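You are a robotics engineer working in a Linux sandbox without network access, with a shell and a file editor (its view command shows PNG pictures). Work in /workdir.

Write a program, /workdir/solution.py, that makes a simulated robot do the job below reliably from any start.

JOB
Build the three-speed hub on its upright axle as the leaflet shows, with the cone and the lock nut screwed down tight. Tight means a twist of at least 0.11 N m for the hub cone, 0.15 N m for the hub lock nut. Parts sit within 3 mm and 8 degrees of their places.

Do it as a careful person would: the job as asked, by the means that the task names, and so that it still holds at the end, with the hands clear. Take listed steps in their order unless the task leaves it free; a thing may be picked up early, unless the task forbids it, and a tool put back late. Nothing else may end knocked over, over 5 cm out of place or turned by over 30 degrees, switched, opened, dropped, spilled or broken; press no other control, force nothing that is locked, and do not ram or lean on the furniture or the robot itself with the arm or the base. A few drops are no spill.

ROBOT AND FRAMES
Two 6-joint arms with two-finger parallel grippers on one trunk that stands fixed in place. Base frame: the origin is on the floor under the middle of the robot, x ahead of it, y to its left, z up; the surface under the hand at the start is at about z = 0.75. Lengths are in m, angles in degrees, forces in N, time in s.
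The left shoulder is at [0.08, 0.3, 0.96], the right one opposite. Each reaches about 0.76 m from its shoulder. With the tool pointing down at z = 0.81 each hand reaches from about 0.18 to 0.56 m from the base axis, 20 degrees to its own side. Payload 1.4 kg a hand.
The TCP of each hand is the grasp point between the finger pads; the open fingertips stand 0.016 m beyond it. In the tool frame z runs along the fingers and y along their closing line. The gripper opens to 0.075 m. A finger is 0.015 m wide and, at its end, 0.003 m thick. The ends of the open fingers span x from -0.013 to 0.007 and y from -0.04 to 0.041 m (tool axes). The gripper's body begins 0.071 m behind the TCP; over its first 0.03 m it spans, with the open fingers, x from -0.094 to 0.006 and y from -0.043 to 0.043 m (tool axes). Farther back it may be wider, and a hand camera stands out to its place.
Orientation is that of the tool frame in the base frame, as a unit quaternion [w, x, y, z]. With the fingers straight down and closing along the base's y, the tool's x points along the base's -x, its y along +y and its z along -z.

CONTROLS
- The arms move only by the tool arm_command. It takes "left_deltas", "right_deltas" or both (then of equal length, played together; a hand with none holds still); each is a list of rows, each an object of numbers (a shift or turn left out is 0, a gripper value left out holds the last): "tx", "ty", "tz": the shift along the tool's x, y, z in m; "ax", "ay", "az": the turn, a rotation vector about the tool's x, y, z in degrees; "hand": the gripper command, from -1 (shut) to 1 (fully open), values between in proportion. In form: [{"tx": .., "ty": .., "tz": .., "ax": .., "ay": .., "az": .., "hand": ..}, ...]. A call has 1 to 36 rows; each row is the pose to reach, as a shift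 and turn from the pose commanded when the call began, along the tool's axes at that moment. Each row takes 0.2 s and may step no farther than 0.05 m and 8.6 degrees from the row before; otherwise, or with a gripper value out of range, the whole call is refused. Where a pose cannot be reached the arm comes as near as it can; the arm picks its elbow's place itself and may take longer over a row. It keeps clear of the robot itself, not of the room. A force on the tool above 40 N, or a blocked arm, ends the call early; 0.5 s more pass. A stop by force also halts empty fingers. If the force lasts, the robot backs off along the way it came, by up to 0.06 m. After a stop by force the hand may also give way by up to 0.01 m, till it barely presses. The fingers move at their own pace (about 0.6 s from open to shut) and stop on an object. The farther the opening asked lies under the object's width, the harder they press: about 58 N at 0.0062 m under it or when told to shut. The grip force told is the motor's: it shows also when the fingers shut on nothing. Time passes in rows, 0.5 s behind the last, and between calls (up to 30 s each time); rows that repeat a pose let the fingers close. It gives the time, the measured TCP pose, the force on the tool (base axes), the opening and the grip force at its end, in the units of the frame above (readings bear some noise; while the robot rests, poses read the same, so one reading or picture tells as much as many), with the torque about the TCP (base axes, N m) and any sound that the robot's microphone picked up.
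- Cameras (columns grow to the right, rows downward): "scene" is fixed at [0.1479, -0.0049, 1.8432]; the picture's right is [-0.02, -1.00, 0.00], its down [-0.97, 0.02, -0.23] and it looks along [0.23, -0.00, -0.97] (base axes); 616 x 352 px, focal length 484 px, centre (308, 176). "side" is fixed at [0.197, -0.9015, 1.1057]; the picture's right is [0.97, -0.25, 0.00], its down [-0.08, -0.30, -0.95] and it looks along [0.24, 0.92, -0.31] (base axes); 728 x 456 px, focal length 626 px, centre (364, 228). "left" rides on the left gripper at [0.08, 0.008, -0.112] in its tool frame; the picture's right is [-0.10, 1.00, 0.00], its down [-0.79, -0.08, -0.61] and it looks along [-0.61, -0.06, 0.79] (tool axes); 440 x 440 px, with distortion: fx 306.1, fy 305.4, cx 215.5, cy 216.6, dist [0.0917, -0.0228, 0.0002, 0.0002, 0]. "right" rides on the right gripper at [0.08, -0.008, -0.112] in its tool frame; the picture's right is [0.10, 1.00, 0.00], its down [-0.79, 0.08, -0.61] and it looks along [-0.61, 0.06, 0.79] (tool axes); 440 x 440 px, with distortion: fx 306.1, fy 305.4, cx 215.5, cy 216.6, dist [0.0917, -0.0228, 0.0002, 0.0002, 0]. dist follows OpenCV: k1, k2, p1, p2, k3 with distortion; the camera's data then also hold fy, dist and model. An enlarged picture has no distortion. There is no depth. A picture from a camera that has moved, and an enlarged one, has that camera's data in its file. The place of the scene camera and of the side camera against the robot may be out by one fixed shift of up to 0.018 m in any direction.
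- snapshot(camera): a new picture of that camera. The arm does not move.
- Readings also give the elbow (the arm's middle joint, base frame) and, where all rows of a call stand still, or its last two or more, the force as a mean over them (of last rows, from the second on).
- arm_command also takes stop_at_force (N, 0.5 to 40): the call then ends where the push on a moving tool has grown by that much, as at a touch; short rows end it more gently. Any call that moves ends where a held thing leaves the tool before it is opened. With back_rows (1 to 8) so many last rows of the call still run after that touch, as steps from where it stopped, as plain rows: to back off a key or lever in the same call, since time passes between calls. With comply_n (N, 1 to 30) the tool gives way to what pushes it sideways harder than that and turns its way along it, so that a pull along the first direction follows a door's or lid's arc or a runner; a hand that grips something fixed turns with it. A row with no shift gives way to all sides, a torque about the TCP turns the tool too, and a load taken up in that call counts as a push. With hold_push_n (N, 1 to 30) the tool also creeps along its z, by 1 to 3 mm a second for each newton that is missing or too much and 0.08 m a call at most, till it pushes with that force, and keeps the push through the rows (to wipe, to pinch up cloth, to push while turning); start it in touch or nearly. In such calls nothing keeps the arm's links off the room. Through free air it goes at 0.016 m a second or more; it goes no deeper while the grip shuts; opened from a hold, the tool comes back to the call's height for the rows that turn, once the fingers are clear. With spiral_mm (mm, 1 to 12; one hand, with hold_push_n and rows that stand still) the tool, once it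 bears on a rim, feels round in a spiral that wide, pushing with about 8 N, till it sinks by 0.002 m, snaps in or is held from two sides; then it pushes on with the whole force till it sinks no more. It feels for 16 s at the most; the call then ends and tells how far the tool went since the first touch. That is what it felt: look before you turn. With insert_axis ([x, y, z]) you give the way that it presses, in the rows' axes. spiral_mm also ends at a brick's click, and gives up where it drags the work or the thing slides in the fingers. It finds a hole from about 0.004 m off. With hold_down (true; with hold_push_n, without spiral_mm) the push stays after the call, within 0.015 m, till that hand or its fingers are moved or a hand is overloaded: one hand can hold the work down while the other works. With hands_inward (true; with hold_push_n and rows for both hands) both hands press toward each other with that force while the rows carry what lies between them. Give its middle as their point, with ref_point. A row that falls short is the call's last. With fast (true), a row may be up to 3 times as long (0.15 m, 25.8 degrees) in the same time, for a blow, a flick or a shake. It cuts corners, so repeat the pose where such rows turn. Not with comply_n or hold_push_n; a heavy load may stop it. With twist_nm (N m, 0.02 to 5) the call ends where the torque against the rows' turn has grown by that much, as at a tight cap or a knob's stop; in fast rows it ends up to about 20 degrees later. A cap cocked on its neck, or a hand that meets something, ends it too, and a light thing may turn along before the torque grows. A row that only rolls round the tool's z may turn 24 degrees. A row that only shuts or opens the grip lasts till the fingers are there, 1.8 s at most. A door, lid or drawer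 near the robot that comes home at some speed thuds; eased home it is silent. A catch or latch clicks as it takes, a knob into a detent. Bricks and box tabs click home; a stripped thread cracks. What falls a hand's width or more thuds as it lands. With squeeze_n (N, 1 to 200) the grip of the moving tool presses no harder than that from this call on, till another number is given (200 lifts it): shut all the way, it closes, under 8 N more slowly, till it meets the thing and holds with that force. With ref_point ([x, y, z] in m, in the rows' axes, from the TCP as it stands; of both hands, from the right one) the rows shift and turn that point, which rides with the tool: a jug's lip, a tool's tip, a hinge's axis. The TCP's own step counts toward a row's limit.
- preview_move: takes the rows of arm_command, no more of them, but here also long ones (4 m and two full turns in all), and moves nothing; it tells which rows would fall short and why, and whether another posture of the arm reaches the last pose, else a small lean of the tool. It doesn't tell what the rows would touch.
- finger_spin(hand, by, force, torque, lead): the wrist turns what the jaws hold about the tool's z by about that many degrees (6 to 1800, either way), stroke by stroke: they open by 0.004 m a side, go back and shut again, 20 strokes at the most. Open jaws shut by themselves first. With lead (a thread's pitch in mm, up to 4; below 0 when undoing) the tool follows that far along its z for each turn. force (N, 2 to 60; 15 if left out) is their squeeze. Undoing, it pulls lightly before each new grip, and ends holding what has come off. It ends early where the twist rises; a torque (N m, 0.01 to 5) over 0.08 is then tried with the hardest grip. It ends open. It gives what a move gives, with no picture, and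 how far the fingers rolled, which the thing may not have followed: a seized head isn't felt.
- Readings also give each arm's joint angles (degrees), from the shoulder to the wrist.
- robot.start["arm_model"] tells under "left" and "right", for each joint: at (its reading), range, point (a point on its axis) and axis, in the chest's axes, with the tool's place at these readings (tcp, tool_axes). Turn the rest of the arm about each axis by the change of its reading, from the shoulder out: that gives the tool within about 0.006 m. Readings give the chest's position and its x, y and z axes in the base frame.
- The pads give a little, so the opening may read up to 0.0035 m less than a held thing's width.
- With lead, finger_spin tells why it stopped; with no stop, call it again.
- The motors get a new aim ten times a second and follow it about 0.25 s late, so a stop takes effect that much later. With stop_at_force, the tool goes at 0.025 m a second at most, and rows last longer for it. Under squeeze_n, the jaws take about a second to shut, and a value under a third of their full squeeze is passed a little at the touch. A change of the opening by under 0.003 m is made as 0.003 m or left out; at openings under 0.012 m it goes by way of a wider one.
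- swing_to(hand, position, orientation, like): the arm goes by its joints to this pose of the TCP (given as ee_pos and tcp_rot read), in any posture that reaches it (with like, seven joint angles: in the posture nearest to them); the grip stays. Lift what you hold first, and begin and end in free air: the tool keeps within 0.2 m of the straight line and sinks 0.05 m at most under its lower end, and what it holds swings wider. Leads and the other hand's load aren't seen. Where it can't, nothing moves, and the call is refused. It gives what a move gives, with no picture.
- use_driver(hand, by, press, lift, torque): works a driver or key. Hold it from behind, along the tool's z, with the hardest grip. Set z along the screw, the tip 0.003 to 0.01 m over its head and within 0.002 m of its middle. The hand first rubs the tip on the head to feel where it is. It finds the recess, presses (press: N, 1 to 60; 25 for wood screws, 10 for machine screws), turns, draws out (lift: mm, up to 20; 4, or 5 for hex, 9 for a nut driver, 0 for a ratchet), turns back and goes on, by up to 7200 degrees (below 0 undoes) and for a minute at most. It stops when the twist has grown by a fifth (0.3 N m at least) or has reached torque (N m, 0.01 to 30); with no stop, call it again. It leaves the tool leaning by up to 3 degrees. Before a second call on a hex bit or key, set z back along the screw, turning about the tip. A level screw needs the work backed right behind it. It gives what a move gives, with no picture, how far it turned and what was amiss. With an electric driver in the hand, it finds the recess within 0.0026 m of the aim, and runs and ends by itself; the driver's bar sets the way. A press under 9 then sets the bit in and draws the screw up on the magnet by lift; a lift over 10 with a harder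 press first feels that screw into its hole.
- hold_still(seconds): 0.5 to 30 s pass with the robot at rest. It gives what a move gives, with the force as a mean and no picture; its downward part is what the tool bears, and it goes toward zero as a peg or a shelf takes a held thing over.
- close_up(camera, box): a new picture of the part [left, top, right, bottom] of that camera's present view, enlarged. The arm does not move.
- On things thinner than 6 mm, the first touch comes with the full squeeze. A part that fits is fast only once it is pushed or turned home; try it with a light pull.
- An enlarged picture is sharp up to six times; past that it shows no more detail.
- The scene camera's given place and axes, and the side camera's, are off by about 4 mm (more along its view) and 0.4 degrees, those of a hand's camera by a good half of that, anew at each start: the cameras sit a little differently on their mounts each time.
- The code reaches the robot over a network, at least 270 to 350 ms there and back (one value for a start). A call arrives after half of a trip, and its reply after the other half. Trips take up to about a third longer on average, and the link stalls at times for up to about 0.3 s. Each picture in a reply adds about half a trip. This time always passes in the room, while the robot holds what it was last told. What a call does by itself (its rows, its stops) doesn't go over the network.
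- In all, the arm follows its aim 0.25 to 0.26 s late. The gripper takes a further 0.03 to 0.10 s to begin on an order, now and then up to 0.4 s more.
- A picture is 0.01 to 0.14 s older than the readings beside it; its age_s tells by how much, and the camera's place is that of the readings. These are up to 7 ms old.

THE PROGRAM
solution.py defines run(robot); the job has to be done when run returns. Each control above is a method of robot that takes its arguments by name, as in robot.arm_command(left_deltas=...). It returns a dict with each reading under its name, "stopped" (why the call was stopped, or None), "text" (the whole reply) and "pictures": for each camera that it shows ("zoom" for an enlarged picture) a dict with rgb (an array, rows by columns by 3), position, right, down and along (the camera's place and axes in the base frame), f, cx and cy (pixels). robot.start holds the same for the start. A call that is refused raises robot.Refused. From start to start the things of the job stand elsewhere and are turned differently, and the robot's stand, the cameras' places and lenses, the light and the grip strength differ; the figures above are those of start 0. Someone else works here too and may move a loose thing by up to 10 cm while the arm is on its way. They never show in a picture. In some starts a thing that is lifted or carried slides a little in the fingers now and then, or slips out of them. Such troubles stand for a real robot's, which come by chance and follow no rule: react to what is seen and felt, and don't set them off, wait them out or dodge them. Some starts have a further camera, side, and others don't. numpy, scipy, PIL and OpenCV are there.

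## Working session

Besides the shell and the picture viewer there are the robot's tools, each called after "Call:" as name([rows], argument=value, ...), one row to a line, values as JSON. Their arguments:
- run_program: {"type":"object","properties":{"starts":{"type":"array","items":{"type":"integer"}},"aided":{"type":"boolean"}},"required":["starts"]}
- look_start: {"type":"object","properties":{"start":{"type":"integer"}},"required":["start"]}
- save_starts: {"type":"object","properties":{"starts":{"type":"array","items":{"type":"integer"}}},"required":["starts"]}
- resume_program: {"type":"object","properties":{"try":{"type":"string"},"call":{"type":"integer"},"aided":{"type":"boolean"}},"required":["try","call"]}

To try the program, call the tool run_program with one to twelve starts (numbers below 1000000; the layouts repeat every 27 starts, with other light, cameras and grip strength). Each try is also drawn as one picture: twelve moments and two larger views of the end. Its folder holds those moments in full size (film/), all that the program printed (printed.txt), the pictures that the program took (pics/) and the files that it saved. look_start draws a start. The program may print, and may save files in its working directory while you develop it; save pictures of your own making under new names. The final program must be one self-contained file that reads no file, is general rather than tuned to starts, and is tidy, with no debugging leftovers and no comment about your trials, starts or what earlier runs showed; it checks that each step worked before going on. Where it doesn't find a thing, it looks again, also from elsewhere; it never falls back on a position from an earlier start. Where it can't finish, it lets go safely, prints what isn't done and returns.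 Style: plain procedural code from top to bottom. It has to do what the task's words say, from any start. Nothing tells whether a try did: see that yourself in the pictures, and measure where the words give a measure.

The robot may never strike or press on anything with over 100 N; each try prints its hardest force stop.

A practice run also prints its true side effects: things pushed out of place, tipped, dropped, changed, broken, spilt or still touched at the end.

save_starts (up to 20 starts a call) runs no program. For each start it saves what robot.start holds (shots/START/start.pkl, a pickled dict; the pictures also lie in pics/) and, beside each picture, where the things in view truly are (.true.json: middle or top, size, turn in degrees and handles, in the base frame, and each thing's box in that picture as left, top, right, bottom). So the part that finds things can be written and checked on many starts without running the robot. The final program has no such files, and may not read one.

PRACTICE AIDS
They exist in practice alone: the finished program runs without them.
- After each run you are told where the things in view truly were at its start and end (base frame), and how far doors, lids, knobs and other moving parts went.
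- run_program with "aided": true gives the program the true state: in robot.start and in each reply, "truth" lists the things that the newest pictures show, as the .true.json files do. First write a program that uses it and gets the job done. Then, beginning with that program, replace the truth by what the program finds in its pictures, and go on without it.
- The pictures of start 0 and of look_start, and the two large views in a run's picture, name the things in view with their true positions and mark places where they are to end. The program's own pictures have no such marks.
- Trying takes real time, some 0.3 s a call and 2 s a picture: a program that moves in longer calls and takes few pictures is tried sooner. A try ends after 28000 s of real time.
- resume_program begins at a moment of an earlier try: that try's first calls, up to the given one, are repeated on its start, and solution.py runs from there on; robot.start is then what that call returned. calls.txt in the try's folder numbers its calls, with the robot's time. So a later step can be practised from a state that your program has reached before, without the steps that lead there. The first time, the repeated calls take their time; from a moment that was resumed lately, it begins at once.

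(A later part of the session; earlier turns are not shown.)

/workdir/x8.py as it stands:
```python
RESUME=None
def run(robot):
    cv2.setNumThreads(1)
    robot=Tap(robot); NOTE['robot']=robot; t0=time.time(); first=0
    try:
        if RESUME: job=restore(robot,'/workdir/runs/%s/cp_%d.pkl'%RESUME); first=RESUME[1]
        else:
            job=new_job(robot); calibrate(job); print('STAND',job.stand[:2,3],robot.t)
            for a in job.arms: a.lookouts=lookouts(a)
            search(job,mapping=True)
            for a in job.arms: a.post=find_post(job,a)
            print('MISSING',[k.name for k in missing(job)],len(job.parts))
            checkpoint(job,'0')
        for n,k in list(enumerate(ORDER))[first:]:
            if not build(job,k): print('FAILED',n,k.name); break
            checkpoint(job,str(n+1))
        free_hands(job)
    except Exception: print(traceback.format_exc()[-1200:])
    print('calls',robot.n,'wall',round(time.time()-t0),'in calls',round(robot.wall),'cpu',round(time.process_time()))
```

View /workdir/tmp/m.png

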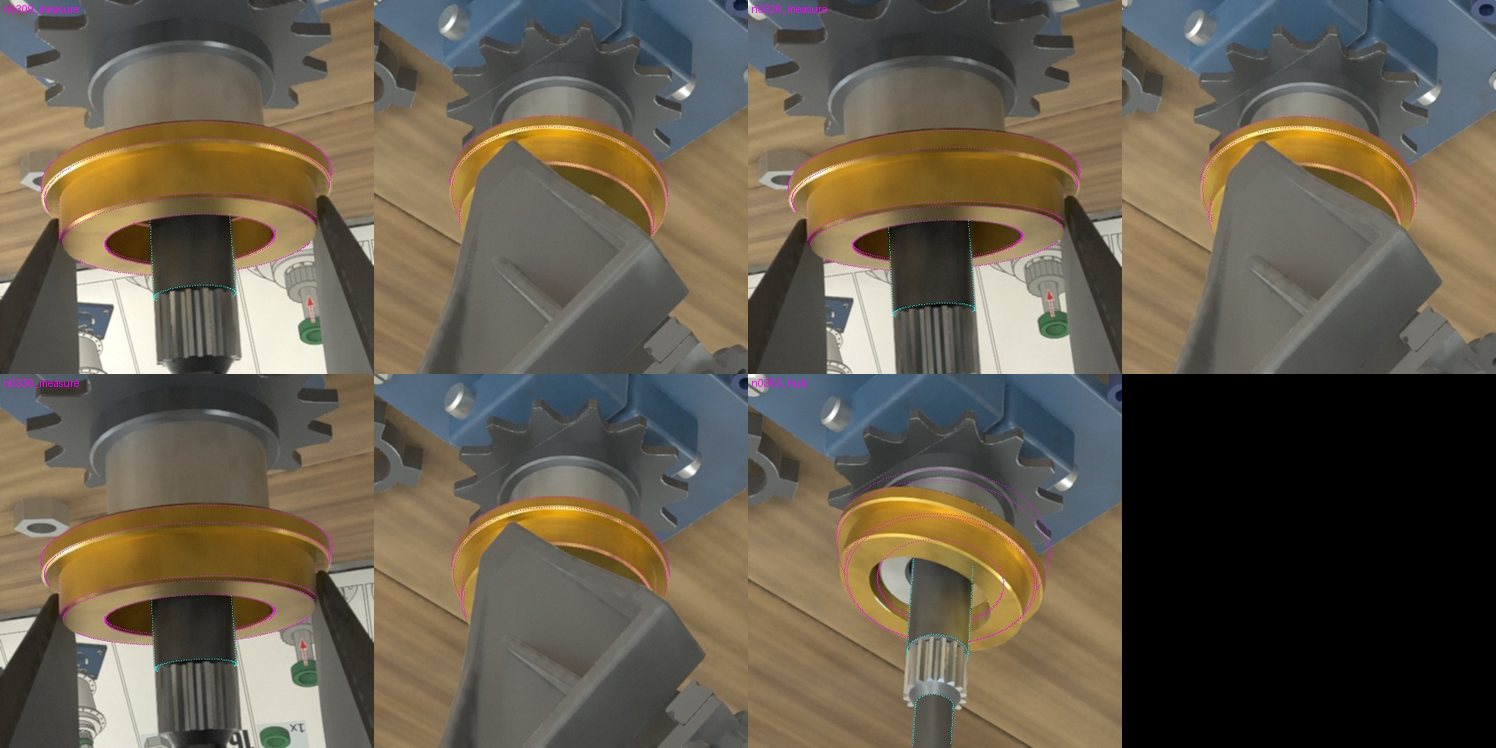

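```bash
cd /workdir; for r in 017_start0 017_start27 025_start1 025_start2 025_start6; do awk '/WAY/{on=($4=="large"||$4=="sprocket"||$4=="brass"); if(on)print FILENAME, $0} on&&/ lower /&&$4<75{print "     ",$0} on&&/wiggle/{print "     ",$3,$4,$5}' runs/$r/log.txt | sed -E 's/runs.//; s/.log.txt//; s/\[[-0-9.]+ [-0-9.]+ ([0-9.]+) [-0-9.]+\]/\1/g' | cut -c1-140 | awk '{if($1=="wiggle")printf " w%s",$3; else printf "\n%s",$0}' ; done
```

```text
017_start0 60 79 WAY large ball cage right 40 320 6.77 2.43
      105 135 lower 58.32 77.3 66.9 59.8 59.6 59.1 59.
017_start0 113 144 WAY sprocket driver left 40 200 -16.47 3.17
      161 208 lower 43.63 77.3 67.8 58. 47.5 45.3 45.2 45.1 45.2 44.9 44.7 44.4
017_start0 169 217 WAY brass ball ring left 40 300 -16.47 2.4
      195 259 lower 63 121.5 87.2 62.1
      220 281 lower 51.46 58.3 56.9 55.1 52.1
      220 281 lower 52.09
017_start27 60 78 WAY large ball cage right 40 320 6.74 2.44
      107 135 lower 57.72 78.1 67.4 61.4 61.2 60.3 60.1 w59.36 w58.35
      109 142 lower 57.72
017_start27 117 151 WAY sprocket driver left 40 200 -16.41 3.17
      168 218 lower 42.89 76.9 69.3 57.8 48.1 45.2 45.5 44.9 45.1 44.7
017_start27 176 226 WAY brass ball ring left 40 300 -16.41 2.4
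      203 270 lower 63 122.8 88.5 61.8
      218 284 lower 53.42 55.5 54.7 55. 54.8 54.6 55. 55. 54.2 w53.85 w53.56 w53.57 w50.29
      222 296 lower 53.42
      222 296 lower 50.29
025_start1 142 223 WAY large ball cage right 40 90 17.76 1.82
      196 293 lower 54.48 78.4 66.8 57.2 55.1
025_start1 204 302 WAY sprocket driver left 40 340 -19.17 1.96
      260 372 lower 41.31 76.3 66.4 57.1 46.6 46.4 45.8 45.3 w44.59 w44.12 w44.22 w44.31
025_start1 272 394 WAY brass ball ring left 40 40 -19.17 2.09
      298 438 lower 61 120.1 85.5 60.6
      314 453 lower 53.35 57.4 56.7 56.5 56.7 56.7 w54.93
      320 462 lower 53.35 54.6 54.6 54.5 54.5 54.4 w54.59 w53.9 w53.61
      344 493 lower 49 55.5 53.6 53.4 52.9 52.4 49.8 49.8 49.4
      346 495 lower 47.44 49.3 49.2
025_start2 99 147 WAY large ball cage left 40 0 -6.7 2.15
      152 213 lower 52.74 78. 67.4 60. 59.4 57.8 w56.69 w56.54 w56.26
      155 222 lower 52.74 w55.72
025_start2 164 234 WAY sprocket driver left 40 320 -6.7 2.19
      208 288 lower 38.72 77.5 74.1 57.6 48.1 46.8 45.7 w44.83 w44.69 w44.43 w43.89
      213 301 lower 38.72 43.3
025_start2 221 310 WAY brass ball ring left 40 60 -6.7 2.92
      249 355 lower 61 121.8 85.8 61.8 59.7
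      264 368 lower 49 55.8 52.9 50.2 50.1 50.3 49.8 49.7 49.5
      265 369 lower 43.52 48.4 w47.65 w47.36 w46.79
      269 380 lower 43.52 46.6 w45.6
025_start6 99 142 WAY large ball cage left 40 0 -18.78 1.72
      142 198 lower 60.42 78.3 68.1 60.4
025_start6 149 205 WAY sprocket driver left 40 290 -18.78 1.73
      201 269 lower 48.74 75.4 73.2 51.9 51.4 49.1
025_start6 208 277 WAY brass ball ring left 45 350 -18.78 1.7
      235 317 lower 61 121.6 86.6 61.7 59.4
      242 322 lower 51.2 54.2 50.6
      242 322 lower 50.64
```

```bash
cd /workdir && wc -l src/*.py zdev.py x8.py && cat mk.sh sm.sh lg.sh && cat src/a_geom.py src/b_parts.py
```

```text
   209 src/a_geom.py
    75 src/b_parts.py
   173 src/c_vision.py
   212 src/d_arm.py
   106 src/e_room.py
   101 src/f_survey.py
   280 src/g_search.py
   183 src/h_plan.py
   406 src/i_handle.py
   175 src/k_main.py
    78 zdev.py
    19 x8.py
  2017 total
#!/bin/bash
cd /workdir; for f in src/*.py "$@"; do cat $f; echo; echo; done > solution.py
python3 chk.py
#!/bin/bash
# summary of a run
for d in /workdir/runs/$1_start*; do echo "== ${d##*/} $(grep -c CHECKPOINT $d/log.txt)cp $(grep STAND $d/log.txt|cut -c7-22) wig $(grep -c wiggle $d/log.txt) $(tail -1 $d/log.txt)"
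awk '/CHECKPOINT/{cp=$2} /^[0-9]+ /{n=$1} /MISSING \[\] 18/{next} /torque grew/{next} /Trouble|RELAY|HUNG|FAILED|MISSING|Error|\[call|ASIDE/{print "  cp" cp " c" n " " $0}' $d/log.txt | cut -c1-${2:-130} | awk '{k=$0; sub(/^ *cp[0-9]* c[0-9]* /,"",k); if(k==p){r++} else {if(r)print "     x" r; r=0; print}; p=k} END{if(r)print "     x" r}' | head -${3:-14}; done
#!/bin/bash
grep -E "${2:-WAY|RELAY|hub|wiggle|TROUBLE|call |calls|Error|Trouble|stroke|swing}" /workdir/runs/$1/log.txt | cut -c1-${3:-170}
from types import SimpleNamespace

import cv2
import numpy as np
from scipy.optimize import least_squares
from scipy.spatial import ConvexHull
from scipy.spatial.transform import Rotation


class Trouble(Exception):
    """A step did not work out."""


class Lost(Trouble):
    """A part is no longer where it was thought to be."""

    def __init__(self, part, how):
        super().__init__(f"the {part.kind.name} {how}")
        self.part = part


# ---------------------------------------------------------------- poses (4 x 4, millimetres and degrees)

UP = np.array([0.0, 0.0, 1.0])


def pose(shift=(0, 0, 0), turn=(0, 0, 0)):
    T = np.eye(4)
    T[:3, :3] = cv2.Rodrigues(np.radians(np.asarray(turn, float)))[0]
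    T[:3, 3] = shift
    return T


def spin(angle):
    return pose(turn=(0, 0, angle))


def raised(T, height):
    return pose((0, 0, height)) @ T


def inverse(T):
    out = np.eye(4)
    out[:3, :3] = T[:3, :3].T
    out[:3, 3] = -T[:3, :3].T @ T[:3, 3]
    return out


def apply(T, points):
    return np.asarray(points, float) @ T[:3, :3].T + T[:3, 3]


def turn_of(T):
    return Rotation.from_matrix(T[:3, :3]).as_rotvec(degrees=True)


def nudged(T, change):
    """T shifted by change[:3] and turned by change[3:6] about its own origin, both in the outer axes."""
    out = pose(turn=change[3:6]) @ T
    out[:3, 3] = T[:3, 3] + change[:3]
    return out


def difference(A, B):
    """The change that nudges B into A."""
    return np.r_[A[:3, 3] - B[:3, 3], turn_of(A @ inverse(B))]


def unit(v):
    return v / np.maximum(np.linalg.norm(v, axis=-1, keepdims=True), 1e-9)


def heading(v):
    return np.degrees(np.arctan2(v[1], v[0]))


def toward(angle):
    return np.array([np.cos(np.radians(angle)), np.sin(np.radians(angle)), 0.0])


def wrap(angle, period=360.0):
    return (angle + period / 2) % period - period / 2


def yaw_of(T):
    """The heading of a frame whose y axis is level."""
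    return wrap(heading(T[:3, 1]) - 90)


def lean_of(T):
    return np.degrees(np.arccos(np.clip(T[2, 2], -1, 1)))


# ---------------------------------------------------------------- shapes: stacks of extruded outlines

def circle(radius, at=(0, 0), corners=64):
    angle = np.arange(corners) * 2 * np.pi / corners
    return np.c_[np.cos(angle), np.sin(angle)] * radius + at[:2]


def oblong(half_x, half_y, at=(0, 0)):
    return np.array([(1, 1), (-1, 1), (-1, -1), (1, -1)]) * (half_x, half_y) + np.asarray(at[:2], float)


def toothed(count, profile):
    """An outline that repeats a profile of (share of one pitch, radius) count times."""
    return np.array([toward((k + share) * 360 / count)[:2] * radius for k in range(count) for share, radius in profile])


def slab(low, high, outline, *holes, edges="tbs"):
    """An extruded outline with holes. edges names those that show: top, bottom, sides."""
    loops = [circle(loop) if np.isscalar(loop) else np.asarray(loop, float) for loop in (outline,) + holes]
    middle = (loops[0].max(0) + loops[0].min(0)) / 2
    reach = np.linalg.norm(loops[0] - middle, axis=1).max() + 0.3
    solid = np.zeros((int(reach * 20) + 1,) * 2, np.uint8)
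    cv2.fillPoly(solid, [np.round((loop - middle + reach) * 10).astype(np.int32) for loop in loops], 1)
    solid = cv2.erode(solid, np.ones((5, 5)), borderValue=0)
    return dict(low=low, high=high, loops=loops, edges=edges, middle=middle, reach=reach, solid=solid)


def along_loop(loop, spacing):
    """Evenly spaced points on a closed outline, with their directions."""
    side = np.roll(loop, -1, 0) - loop
    run = np.r_[0, np.cumsum(np.linalg.norm(side, axis=1))]
    count = max(8, int(run[-1] / spacing))
    at = (np.arange(count) + 0.5) * run[-1] / count
    k = np.searchsorted(run, at) - 1
    return loop[k] + unit(side[k]) * (at - run[k])[:, None], unit(side[k])


def studs(shape):
    """Points on a shape's outside, to keep clear of."""
    return np.array([(x, y, z) for piece in shape for x, y in along_loop(piece["loops"][0], 3)[0]
                     for z in np.linspace(piece["high"], piece["low"], 1 + int(np.ceil((piece["high"] - piece["low"] - 1.2) / 5)))])


def edge_points(shape, eye, spacing):
    """Points along a shape's edges and contours as seen from eye, with their directions."""
    points, directions = [np.zeros((0, 3))], [np.zeros((0, 3))]
    for piece in shape:
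        for loop in piece["loops"]:
            flat, ahead = along_loop(loop, spacing)
            side = unit(np.roll(loop, -1, 0) - loop)
            for mark, z in (("b", piece["low"]), ("t", piece["high"])):
                if mark in piece["edges"]:
                    points.append(np.c_[flat, np.full(len(flat), z)])
                    directions.append(np.c_[ahead, np.zeros(len(flat))])
            if "s" in piece["edges"]:
                facing = side[:, 1] * (eye[0] - loop[:, 0]) > side[:, 0] * (eye[1] - loop[:, 1])
                sharp = (side * np.roll(side, 1, 0)).sum(1) < 0.75
                count = max(1, int((piece["high"] - piece["low"]) / spacing))
                z = piece["low"] + (np.arange(count) + 0.5) * (piece["high"] - piece["low"]) / count
                for corner in loop[(facing != np.roll(facing, 1)) | sharp]:
                    points.append(np.c_[np.tile(corner, (count, 1)), z])
                    directions.append(np.tile(UP, (count, 1)))
    return np.concatenate(points), np.concatenate(directions)


def hidden(shape, points, eye):
    """Which points have some of the shape between them and the eye (all in the shape's frame)."""
    out = np.zeros(len(points), bool)
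    ray = eye - points
    rise = np.where(np.abs(ray[:, 2]) < 1e-6, 1e-6, ray[:, 2])
    level = np.maximum((ray[:, :2] ** 2).sum(1), 1e-9)
    for piece in shape:
        ends = (np.array([[piece["low"] + 0.1], [piece["high"] - 0.1]]) - points[:, 2]) / rise
        off = points[:, :2] - piece["middle"]
        nearest = -(off * ray[:, :2]).sum(1) / level
        half = np.sqrt(np.maximum(nearest ** 2 - ((off ** 2).sum(1) - piece["reach"] ** 2) / level, 0))
        first = np.maximum(np.maximum(ends.min(0), nearest - half), 0)
        last = np.minimum(np.minimum(ends.max(0), nearest + half), 1)
        k = np.nonzero((last > first) & ~out)[0]
        if len(k):
            t = first[k, None] + (last - first)[k, None] * np.linspace(0.01, 0.99, 40)
            cell = (off[k, None] + t[..., None] * ray[k, None, :2] + piece["reach"]) * 10 + 0.5
            cell = np.clip(cell.astype(int), 0, len(piece["solid"]) - 1)
            out[k] = piece["solid"][cell[..., 1], cell[..., 0]].any(1)
    return out



# ---------------------------------------------------------------- convex solids

def convex(corners):
    corners = np.asarray(corners, float)
    return SimpleNamespace(corners=corners, planes=np.unique(ConvexHull(corners).equations.round(6), axis=0))


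def box(xs, ys, zs):
    return np.array([(x, y, z) for x in xs for y in ys for z in zs], float)


def prism(radius, low, high):
    return np.array([(x, y, z) for x, y in circle(radius * 1.035, corners=12) for z in (low, high)])


def distance_to(solid, points):
    """A lower bound for each point's distance from a convex solid; negative inside."""
    return (solid.planes[:, :3] @ points.T + solid.planes[:, 3:]).max(0)


def behind(solid, points, eye):
    """Which points have the convex solid between them and the eye."""
    height = solid.planes[:, :3] @ points.T + solid.planes[:, 3:]
    rate = solid.planes[:, :3] @ eye[:, None] + solid.planes[:, 3:] - height
    crossing = -height / np.where(np.abs(rate) < 1e-9, 1e-9, rate)
    enter = np.where(rate < 0, crossing, 0).max(0).clip(0)
    leave = np.where(rate >= 0, crossing, 1).min(0)
    return enter < leave
# ---------------------------------------------------------------- the stand and the parts (origin: middle of the underside)

AXLE_TIP = 160.9
SUN_TOP = 92.3
LEAD = 1.0
STAND = ([slab(0, 4.8, oblong(35, 55))]
         + [slab(4.8, 6.05, circle(4.4, (27 * a, 47 * b))) for a in (1, -1) for b in (1, -1)]
         + [slab(4.8, 18.4, oblong(21.9, 25.9), edges="t"), slab(18.4, 25.2, 9, edges=""), slab(25.2, 27.8, 12.9)])
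AXLE = [slab(27.8, 79.5, 7.75, edges="ts"), slab(79.5, SUN_TOP, 7.4, edges=""), slab(SUN_TOP, 94.9, 4.72, edges=""),
        slab(94.9, 127.2, 4.72), slab(127.2, AXLE_TIP - 1, 4.75, edges="s"), slab(AXLE_TIP - 1, AXLE_TIP, 3.8, edges="t")]
FINGER_RIM = np.array([(0, 13.8), (1, 14.2), (1.8, 14.9), (2.5, 14.2), (2.9, 13), (7.2, -12), (15, -31)])
PLANET_PINS = [spin(angle) @ pose((14.25, 0, 8)) for angle in (-30, 90, 210)]
PAWL_PINS = [spin(angle) @ pose((15.5, 0, 8), (0, 0, 90)) for angle in (0, 180)]


def finger_rims(width):
    """The outer rims of the two fingers as the hand's camera sees them, and their pose in the tool's frame."""
    line = np.r_[FINGER_RIM, FINGER_RIM[-2:0:-1]] + (width / 2, 0)
    return [slab(5.9, 6, line * (sign, 1), edges="t") for sign in (1, -1)], pose(turn=np.full(3, 120 / 3 ** 0.5))


def ball_cage(radius, bore):
    return [slab(0, 0.8, radius, bore), slab(0.8, 6.1, radius - 1, bore + 1, edges=""), slab(6.1, 6.9, radius, bore)]


def pins(places, radius, top):
    return [piece for T in places for piece in (slab(8, top - 0.8, circle(radius, T[:2, 3], 24)),
                                                slab(top - 0.8, top, circle(radius - 0.8, T[:2, 3], 24), edges="t"))]


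def make_kind(name, colour, shape, period, width, band, grips=None, middle=0.0, flips=False):
    """A kind of part. It looks the same every period degrees (0: round) and, if it flips, upside down.

    The fingers take it by its width, in a band of heights round the point (middle, 0); grips lists the headings
    that the hand may have against it.
    """
    points = studs(shape)
    return SimpleNamespace(name=name, colour=colour, shape=shape, period=period, width=width, band=band, flips=flips,
                           grips=range(0, 360, 10) if grips is None else grips, middle=middle, studs=points,
                           radius=np.linalg.norm(points[:, :2] - (middle, 0), axis=1).max(), height=points[:, 2].max())


PAWL_OUTLINE = [4.03 * toward(angle)[:2] for angle in np.linspace(80, 280, 25)] + [(14.45, -1.42), (14.45, 1.42)]
CLUTCH_OUTLINE = [apply(spin(angle), corner)[:2] for angle in range(0, 360, 90)
                  for corner in [(17, -3.5, 0), (17, 3.5, 0)] + [12 * toward(a) for a in np.linspace(17, 73, 10)]]

LARGE_CAGE = make_kind("large ball cage", "brass", ball_cage(12.87, 8.47), 0, 25.7, (1, 7), flips=True)
DRIVER = make_kind("sprocket driver", "grey", [
    slab(0, 2.5, toothed(14, [(-0.37, 25.1), (-0.07, 31.2), (0.07, 31.2), (0.37, 25.1)]), 8.27), slab(2.5, 6.05, 18.65, 8.27, edges="ts"),
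    slab(6.05, 23.7, 16.24, 8.27, edges="s"), slab(23.7, 24.8, 15.65, 9.4, edges="t")], 360 / 14, 32.5, (15, 25))
BALL_RING = make_kind("brass ball ring", "brass", [
    slab(0.6, 2.6, 28, 16.4, edges="bs"), slab(2.6, 3.2, 27.4, 16.5, edges="t"), slab(3.2, 11.2, 24.8, 16.35, edges="ts"),
    slab(11.2, 11.8, 24.2, 16.35, edges="t")], 0, 49.6, (4.5, 12))
SPRING = make_kind("red spring", "red", [slab(0.6, 8, 10.8, 8.85)], 0, 22, (1, 8.5), flips=True)
CLUTCH = make_kind("sliding clutch", "grey", [slab(0, 7.8, CLUTCH_OUTLINE, 8.34)], 90, 34, (1, 8), range(0, 360, 90), flips=True)
CARRIER = make_kind("planet carrier", "grey", [slab(0.6, 7.4, 20.5, 8.27), slab(7.4, 8, 19.9, 9.2, edges="t")]
                    + pins(PLANET_PINS, 2.2, 27.1), 120, 41, (1, 8))
PLANET = make_kind("planet gear", "brass", [slab(0, 12, toothed(14, [(-0.36, 5.83), (-0.14, 7.08), (0.14, 7.08), (0.36, 5.83)]), 2.37)],
                   360 / 14, 13, (4, 12), flips=True)
GEAR_RING = make_kind("gear ring", "grey", [slab(0, 41.9, 24.4, 22, edges="bs"), slab(30, 42.3, 22, 20.3, edges=""),
                                            slab(41.9, 42.4, 23.9, 22, edges="t")], 0, 48.8, (30, 42))
PLATE = make_kind("pawl plate", "grey", [slab(0, 7.9, 20.5, 8.2, *[circle(2.42, T[:2, 3], 24) for T in PLANET_PINS]),
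                                         slab(7.9, 15.6, 10.6, 8.2, edges="ts"), slab(15.6, 16, 10.2, 8.6, edges="t")]
                  + pins(PAWL_PINS, 1.82, 17), 360, 41, (1.5, 8))
PAWL = make_kind("blue pawl", "blue", [slab(0, 8.85, PAWL_OUTLINE, 2)], 360, 18.5, (3, 9), (0, 90, 180, 270), 5.2, flips=True)
SHELL = make_kind("hub shell", "grey", [
    slab(0, 4.3, 27.8, edges="bs"), slab(4.3, 6.55, 36), slab(6.55, 62.3, 27.8, edges="s"), slab(62.3, 64.6, 36),
    slab(64.6, 72.7, 27.9, edges="ts"), slab(72.7, 79.8, 19.05, 5.36, edges="ts"), slab(79.8, 83.2, 19.05, 11.46, edges="s"),
    slab(83.2, 84, 18.25, 12.26, edges="t")], 0, 38.1, (74.5, 84))
SMALL_CAGE = make_kind("small ball cage", "brass", ball_cage(10.88, 5.48), 0, 21.8, (1, 7), flips=True)
CONE = make_kind("hub cone", "grey", [slab(0, 10.2, 12.2, 4.85), slab(10.2, 10.8, 11.6, 5.95, edges="t")], 0, 24.5, (3, 11), flips=True)
SPACER = make_kind("green spacer", "green", [slab(0.5, 7.4, 10.03, 5.3), slab(7.4, 8.05, 9.5, 6.05, edges="t")], 0, 20, (1, 8), flips=True)
NUT = make_kind("lock nut", "grey", [slab(0, 8, circle(9.86, corners=6), 5.22)], 60, 17, (1.5, 8), range(0, 360, 60), flips=True)
ORDER = [LARGE_CAGE, DRIVER, BALL_RING, SPRING, CLUTCH, CARRIER, PLANET, PLANET, PLANET, GEAR_RING, PLATE, PAWL, PAWL,
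         SHELL, SMALL_CAGE, CONE, SPACER, NUT]
```

```bash
cd /workdir && cat src/c_vision.py
```

```text
# ---------------------------------------------------------------- pictures

NARROWING = (1.0, 0.5, 0.25, 0.12)


def make_view(picture):
    """A picture without distortion, with its lens, its stated pose and its colour gradients."""
    rgb, f, centre = picture["rgb"], picture["f"], np.array([picture["cx"], picture["cy"]]) - 0.5
    if "dist" in picture:
        lens = np.array([[f, 0, centre[0]], [0, picture["fy"], centre[1]], [0, 0, 1]])
        plain = np.array([[f, 0, centre[0]], [0, f, centre[1]], [0, 0, 1]])
        maps = cv2.initUndistortRectifyMap(lens, np.asarray(picture["dist"], float), None, plain, rgb.shape[1::-1], cv2.CV_32FC1)
        rgb = cv2.remap(rgb, *maps, cv2.INTER_LINEAR, borderMode=cv2.BORDER_REPLICATE)
    stated = np.eye(4)
    stated[:3, :3] = Rotation.from_matrix(np.c_[picture["right"], picture["down"], picture["along"]]).as_matrix()
    stated[:3, 3] = np.asarray(picture["position"]) * 1000
    tone = np.log(cv2.GaussianBlur(rgb.astype(np.float32), (0, 0), 0.9) + 20)
    grey = tone.mean(2, keepdims=True)
    tone = grey + 2.0 * (tone - grey)
    slopes = [cv2.Sobel(tone, cv2.CV_32F, *d, ksize=3) / 8 for d in ((1, 0), (0, 1))]
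    tensor = np.dstack([(slopes[0] * slopes[0]).mean(2), (slopes[0] * slopes[1]).mean(2), (slopes[1] * slopes[1]).mean(2)])
    return SimpleNamespace(rgb=rgb, f=f, centre=centre, stated=stated, tensor=tensor)


def to_pixels(view, points):
    """Pixels of points given in the camera's frame."""
    return points[..., :2] / np.maximum(points[..., 2:], 1.0) * view.f + view.centre


def to_rays(view, pixels):
    flat = (np.asarray(pixels, float) - view.centre) / view.f
    return np.concatenate([flat, np.ones(flat.shape[:-1] + (1,))], -1)


def sample(image, pixels):
    pixels = pixels.astype(np.float32)
    return cv2.remap(image, pixels[..., 0], pixels[..., 1], cv2.INTER_LINEAR, borderValue=0)


def edge_strength(view, pixels, normals):
    """0 to 1: how clearly an edge runs across the normals at the pixels (points by samples)."""
    xx, xy, yy = np.moveaxis(sample(view.tensor, pixels), -1, 0)
    nx, ny = normals[:, :1].astype(np.float32), normals[:, 1:].astype(np.float32)
    across = xx * nx * nx + 2 * xy * nx * ny + yy * ny * ny
    return np.sqrt(np.maximum(across - 3 * (xx + yy - across), 0))


def covered(screen, points, eye):
    """Which points are out of sight behind a screen: a shape, or a tuple of convex solids."""
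    if isinstance(screen, tuple):
        return np.any([behind(solid, points, eye) for solid in screen], 0)
    return hidden(screen, points, eye)


def visible_edges(view, shape, T, screens=(), gap=3.0):
    """Edge points of a shape at pose T (camera frame) that are in the picture and behind none of the screens."""
    eye = inverse(T)[:3, 3]
    depth = max(apply(T, (0, 0, (shape[0]["low"] + shape[-1]["high"]) / 2))[2], 50)
    points, directions = edge_points(shape, eye, gap * depth / view.f)
    pixels = to_pixels(view, apply(T, points))
    keep = ((pixels > 3) & (pixels < np.array(view.rgb.shape[1::-1]) - 4)).all(1)
    points, directions = points[keep], directions[keep]
    for screen, S in ((shape, T),) + tuple(screens):
        keep = ~covered(screen, apply(inverse(S) @ T, points), inverse(S)[:3, 3])
        points, directions = points[keep], directions[keep]
    return points, directions


def trace(view, T, points, directions):
    """Pixels and unit normals of edge points."""
    pixels = to_pixels(view, apply(T, points))
    along = unit(to_pixels(view, apply(T, points + 0.01 * directions)) - pixels)
    return pixels, np.c_[-along[:, 1], along[:, 0]]


def best_shift(view, pixels, normals, reach):
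    """The shift in the picture, within reach pixels, that lays the edge points best on edges."""
    keep = np.linspace(0, len(pixels) - 1, min(len(pixels), 300)).astype(int)
    step = max(1.0, reach / 24)
    grid = np.arange(-reach, reach + step / 2, step)
    shifts = np.stack(np.meshgrid(grid, grid), -1).reshape(-1, 2)
    soft = SimpleNamespace(tensor=cv2.GaussianBlur(view.tensor, (0, 0), 0.6 * step))
    strength = edge_strength(soft, pixels[keep, None] + shifts, normals[keep])
    score = (strength / (strength + 0.02)).mean(0) * (1 - 0.1 * (shifts ** 2).sum(1) / reach ** 2)
    return shifts[score.argmax()], score.max()


def edge_score(view, shape, T, screens=()):
    """0 to 1: how well a shape at pose T (camera frame) lies near edges."""
    points, directions = visible_edges(view, shape, T, screens, 6)
    if len(points) < 5:
        return 0.0
    return edge_offsets(view, *trace(view, T, points, directions), max(1.0, 0.6 * view.f / T[2, 3]))[1].mean()


def edge_offsets(view, pixels, normals, width):
    """For each point: how far along its normal the edges within about width pixels lie, and how clear they are."""
    along = np.arange(-np.ceil(2.5 * width) - 1, np.ceil(2.5 * width) + 1.1, 0.5)
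    strength = edge_strength(view, pixels[:, None] + along[:, None] * normals[:, None], normals)
    left, mid, right = strength[:, :-2], strength[:, 1:-1], strength[:, 2:]
    peak = (mid > left) & (mid >= right)
    place = along[1:-1] + 0.25 * (right - left) / np.maximum(2 * mid - left - right, 1e-6) * peak
    weight = peak * mid ** 2 / (mid ** 2 + 0.02 ** 2) * np.exp(-0.5 * (place / width) ** 2)
    total = weight.sum(1) + 1e-9
    return (weight * place).sum(1) / total, np.minimum(total, 1)


def fit_edges(layout, spread, start=None, widths=NARROWING):
    """Fits parameters so that shapes lie on the edges of pictures.

    layout(x) lists (view, shape, pose in the camera's frame, screens); spread is how far each parameter may be
    from zero; widths are the millimetres within which edges count, stage by stage.
    Returns the parameters, their covariance, and for each entry the share of its edges that was found.
    """
    spread = np.asarray(spread, float)
    x = np.zeros(len(spread)) if start is None else np.array(start, float)
    for stage, window in enumerate(widths):
        if stage < 2:
            edges = [visible_edges(*entry) for entry in layout(x)]
        for _ in range(4):
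            entries = layout(x)
            moved = [layout(x + step) for step in np.eye(len(x)) * 1e-3]
            information, pull, found = np.diag(spread ** -2.0), -x / spread ** 2, []
            for k, ((view, _, T, _), (points, directions)) in enumerate(zip(entries, edges)):
                if len(points) < 5:
                    found.append(0.0)
                    continue
                pixels, normals = trace(view, T, points, directions)
                width = max(1.0, window * view.f / apply(T, points.mean(0))[2])
                offsets, weight = edge_offsets(view, pixels, normals, width)
                slope = np.array([((to_pixels(view, apply(other[k][2], points)) - pixels) * normals).sum(1) for other in moved]) * 1e3
                found.append(weight.mean())
                weight = weight * 0.5 / width ** 2
                information += (slope * weight) @ slope.T
                pull += (slope * weight) @ offsets
            x = x + np.linalg.solve(information, pull)
    return x, np.linalg.inv(information), found



def locate(views, shape, guess, spread, reach=0.0, screens=(), widths=NARROWING, bare=False):
    """Fits a shape's pose in the room to views from one camera. Returns the pose and the share of its edges found.

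    spread is how far the guess may be out (three shifts, three turns), reach how many millimetres to search round it.
    screens are other things, as (shape, pose in the room); unless bare, the camera's own gripper hides things too.
    """
    seen = [(view, inverse(view.eye)) for view in views]
    covers = [[(other, back @ T) for other, T in screens] + ([] if bare else [view.hand]) for view, back in seen]
    spread, start = np.asarray(spread, float), np.zeros(6)
    if reach:
        view, back = seen[0]
        points, directions = visible_edges(view, shape, back @ guess, covers[0])
        if len(points) < 10:
            return guess, 0.0
        middle = apply(guess, points.mean(0))
        shift = best_shift(view, *trace(view, back @ guess, points, directions), reach * view.f / apply(back, middle)[2])[0]
        slope = (to_pixels(view, apply(back, middle + np.diag(spread[:3]))) - to_pixels(view, apply(back, middle))).T
        start[:3] = spread[:3] * np.linalg.lstsq(slope, shift, rcond=None)[0]
    x, _, found = fit_edges(lambda x: [(view, shape, back @ nudged(guess, x), cover) for (view, back), cover in zip(seen, covers)],
                            spread, start, widths)
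    return nudged(guess, x), float(np.mean(found))


def tints(view, blur=1.0):
    """For each pixel: log red over green, log green over blue, and log green."""
    tone = np.log(cv2.GaussianBlur(view.rgb.astype(np.float32), (0, 0), blur) + 6)
    return np.dstack([tone[..., 0] - tone[..., 1], tone[..., 1] - tone[..., 2], tone[..., 1]])


def on_level(view, pixels, height):
    """Where the rays through pixels meet a level plane."""
    rays = to_rays(view, pixels) @ view.eye[:3, :3].T
    return view.eye[:3, 3] + rays * (height - view.eye[2, 3]) / np.minimum(rays[..., 2:], -1e-3)
```

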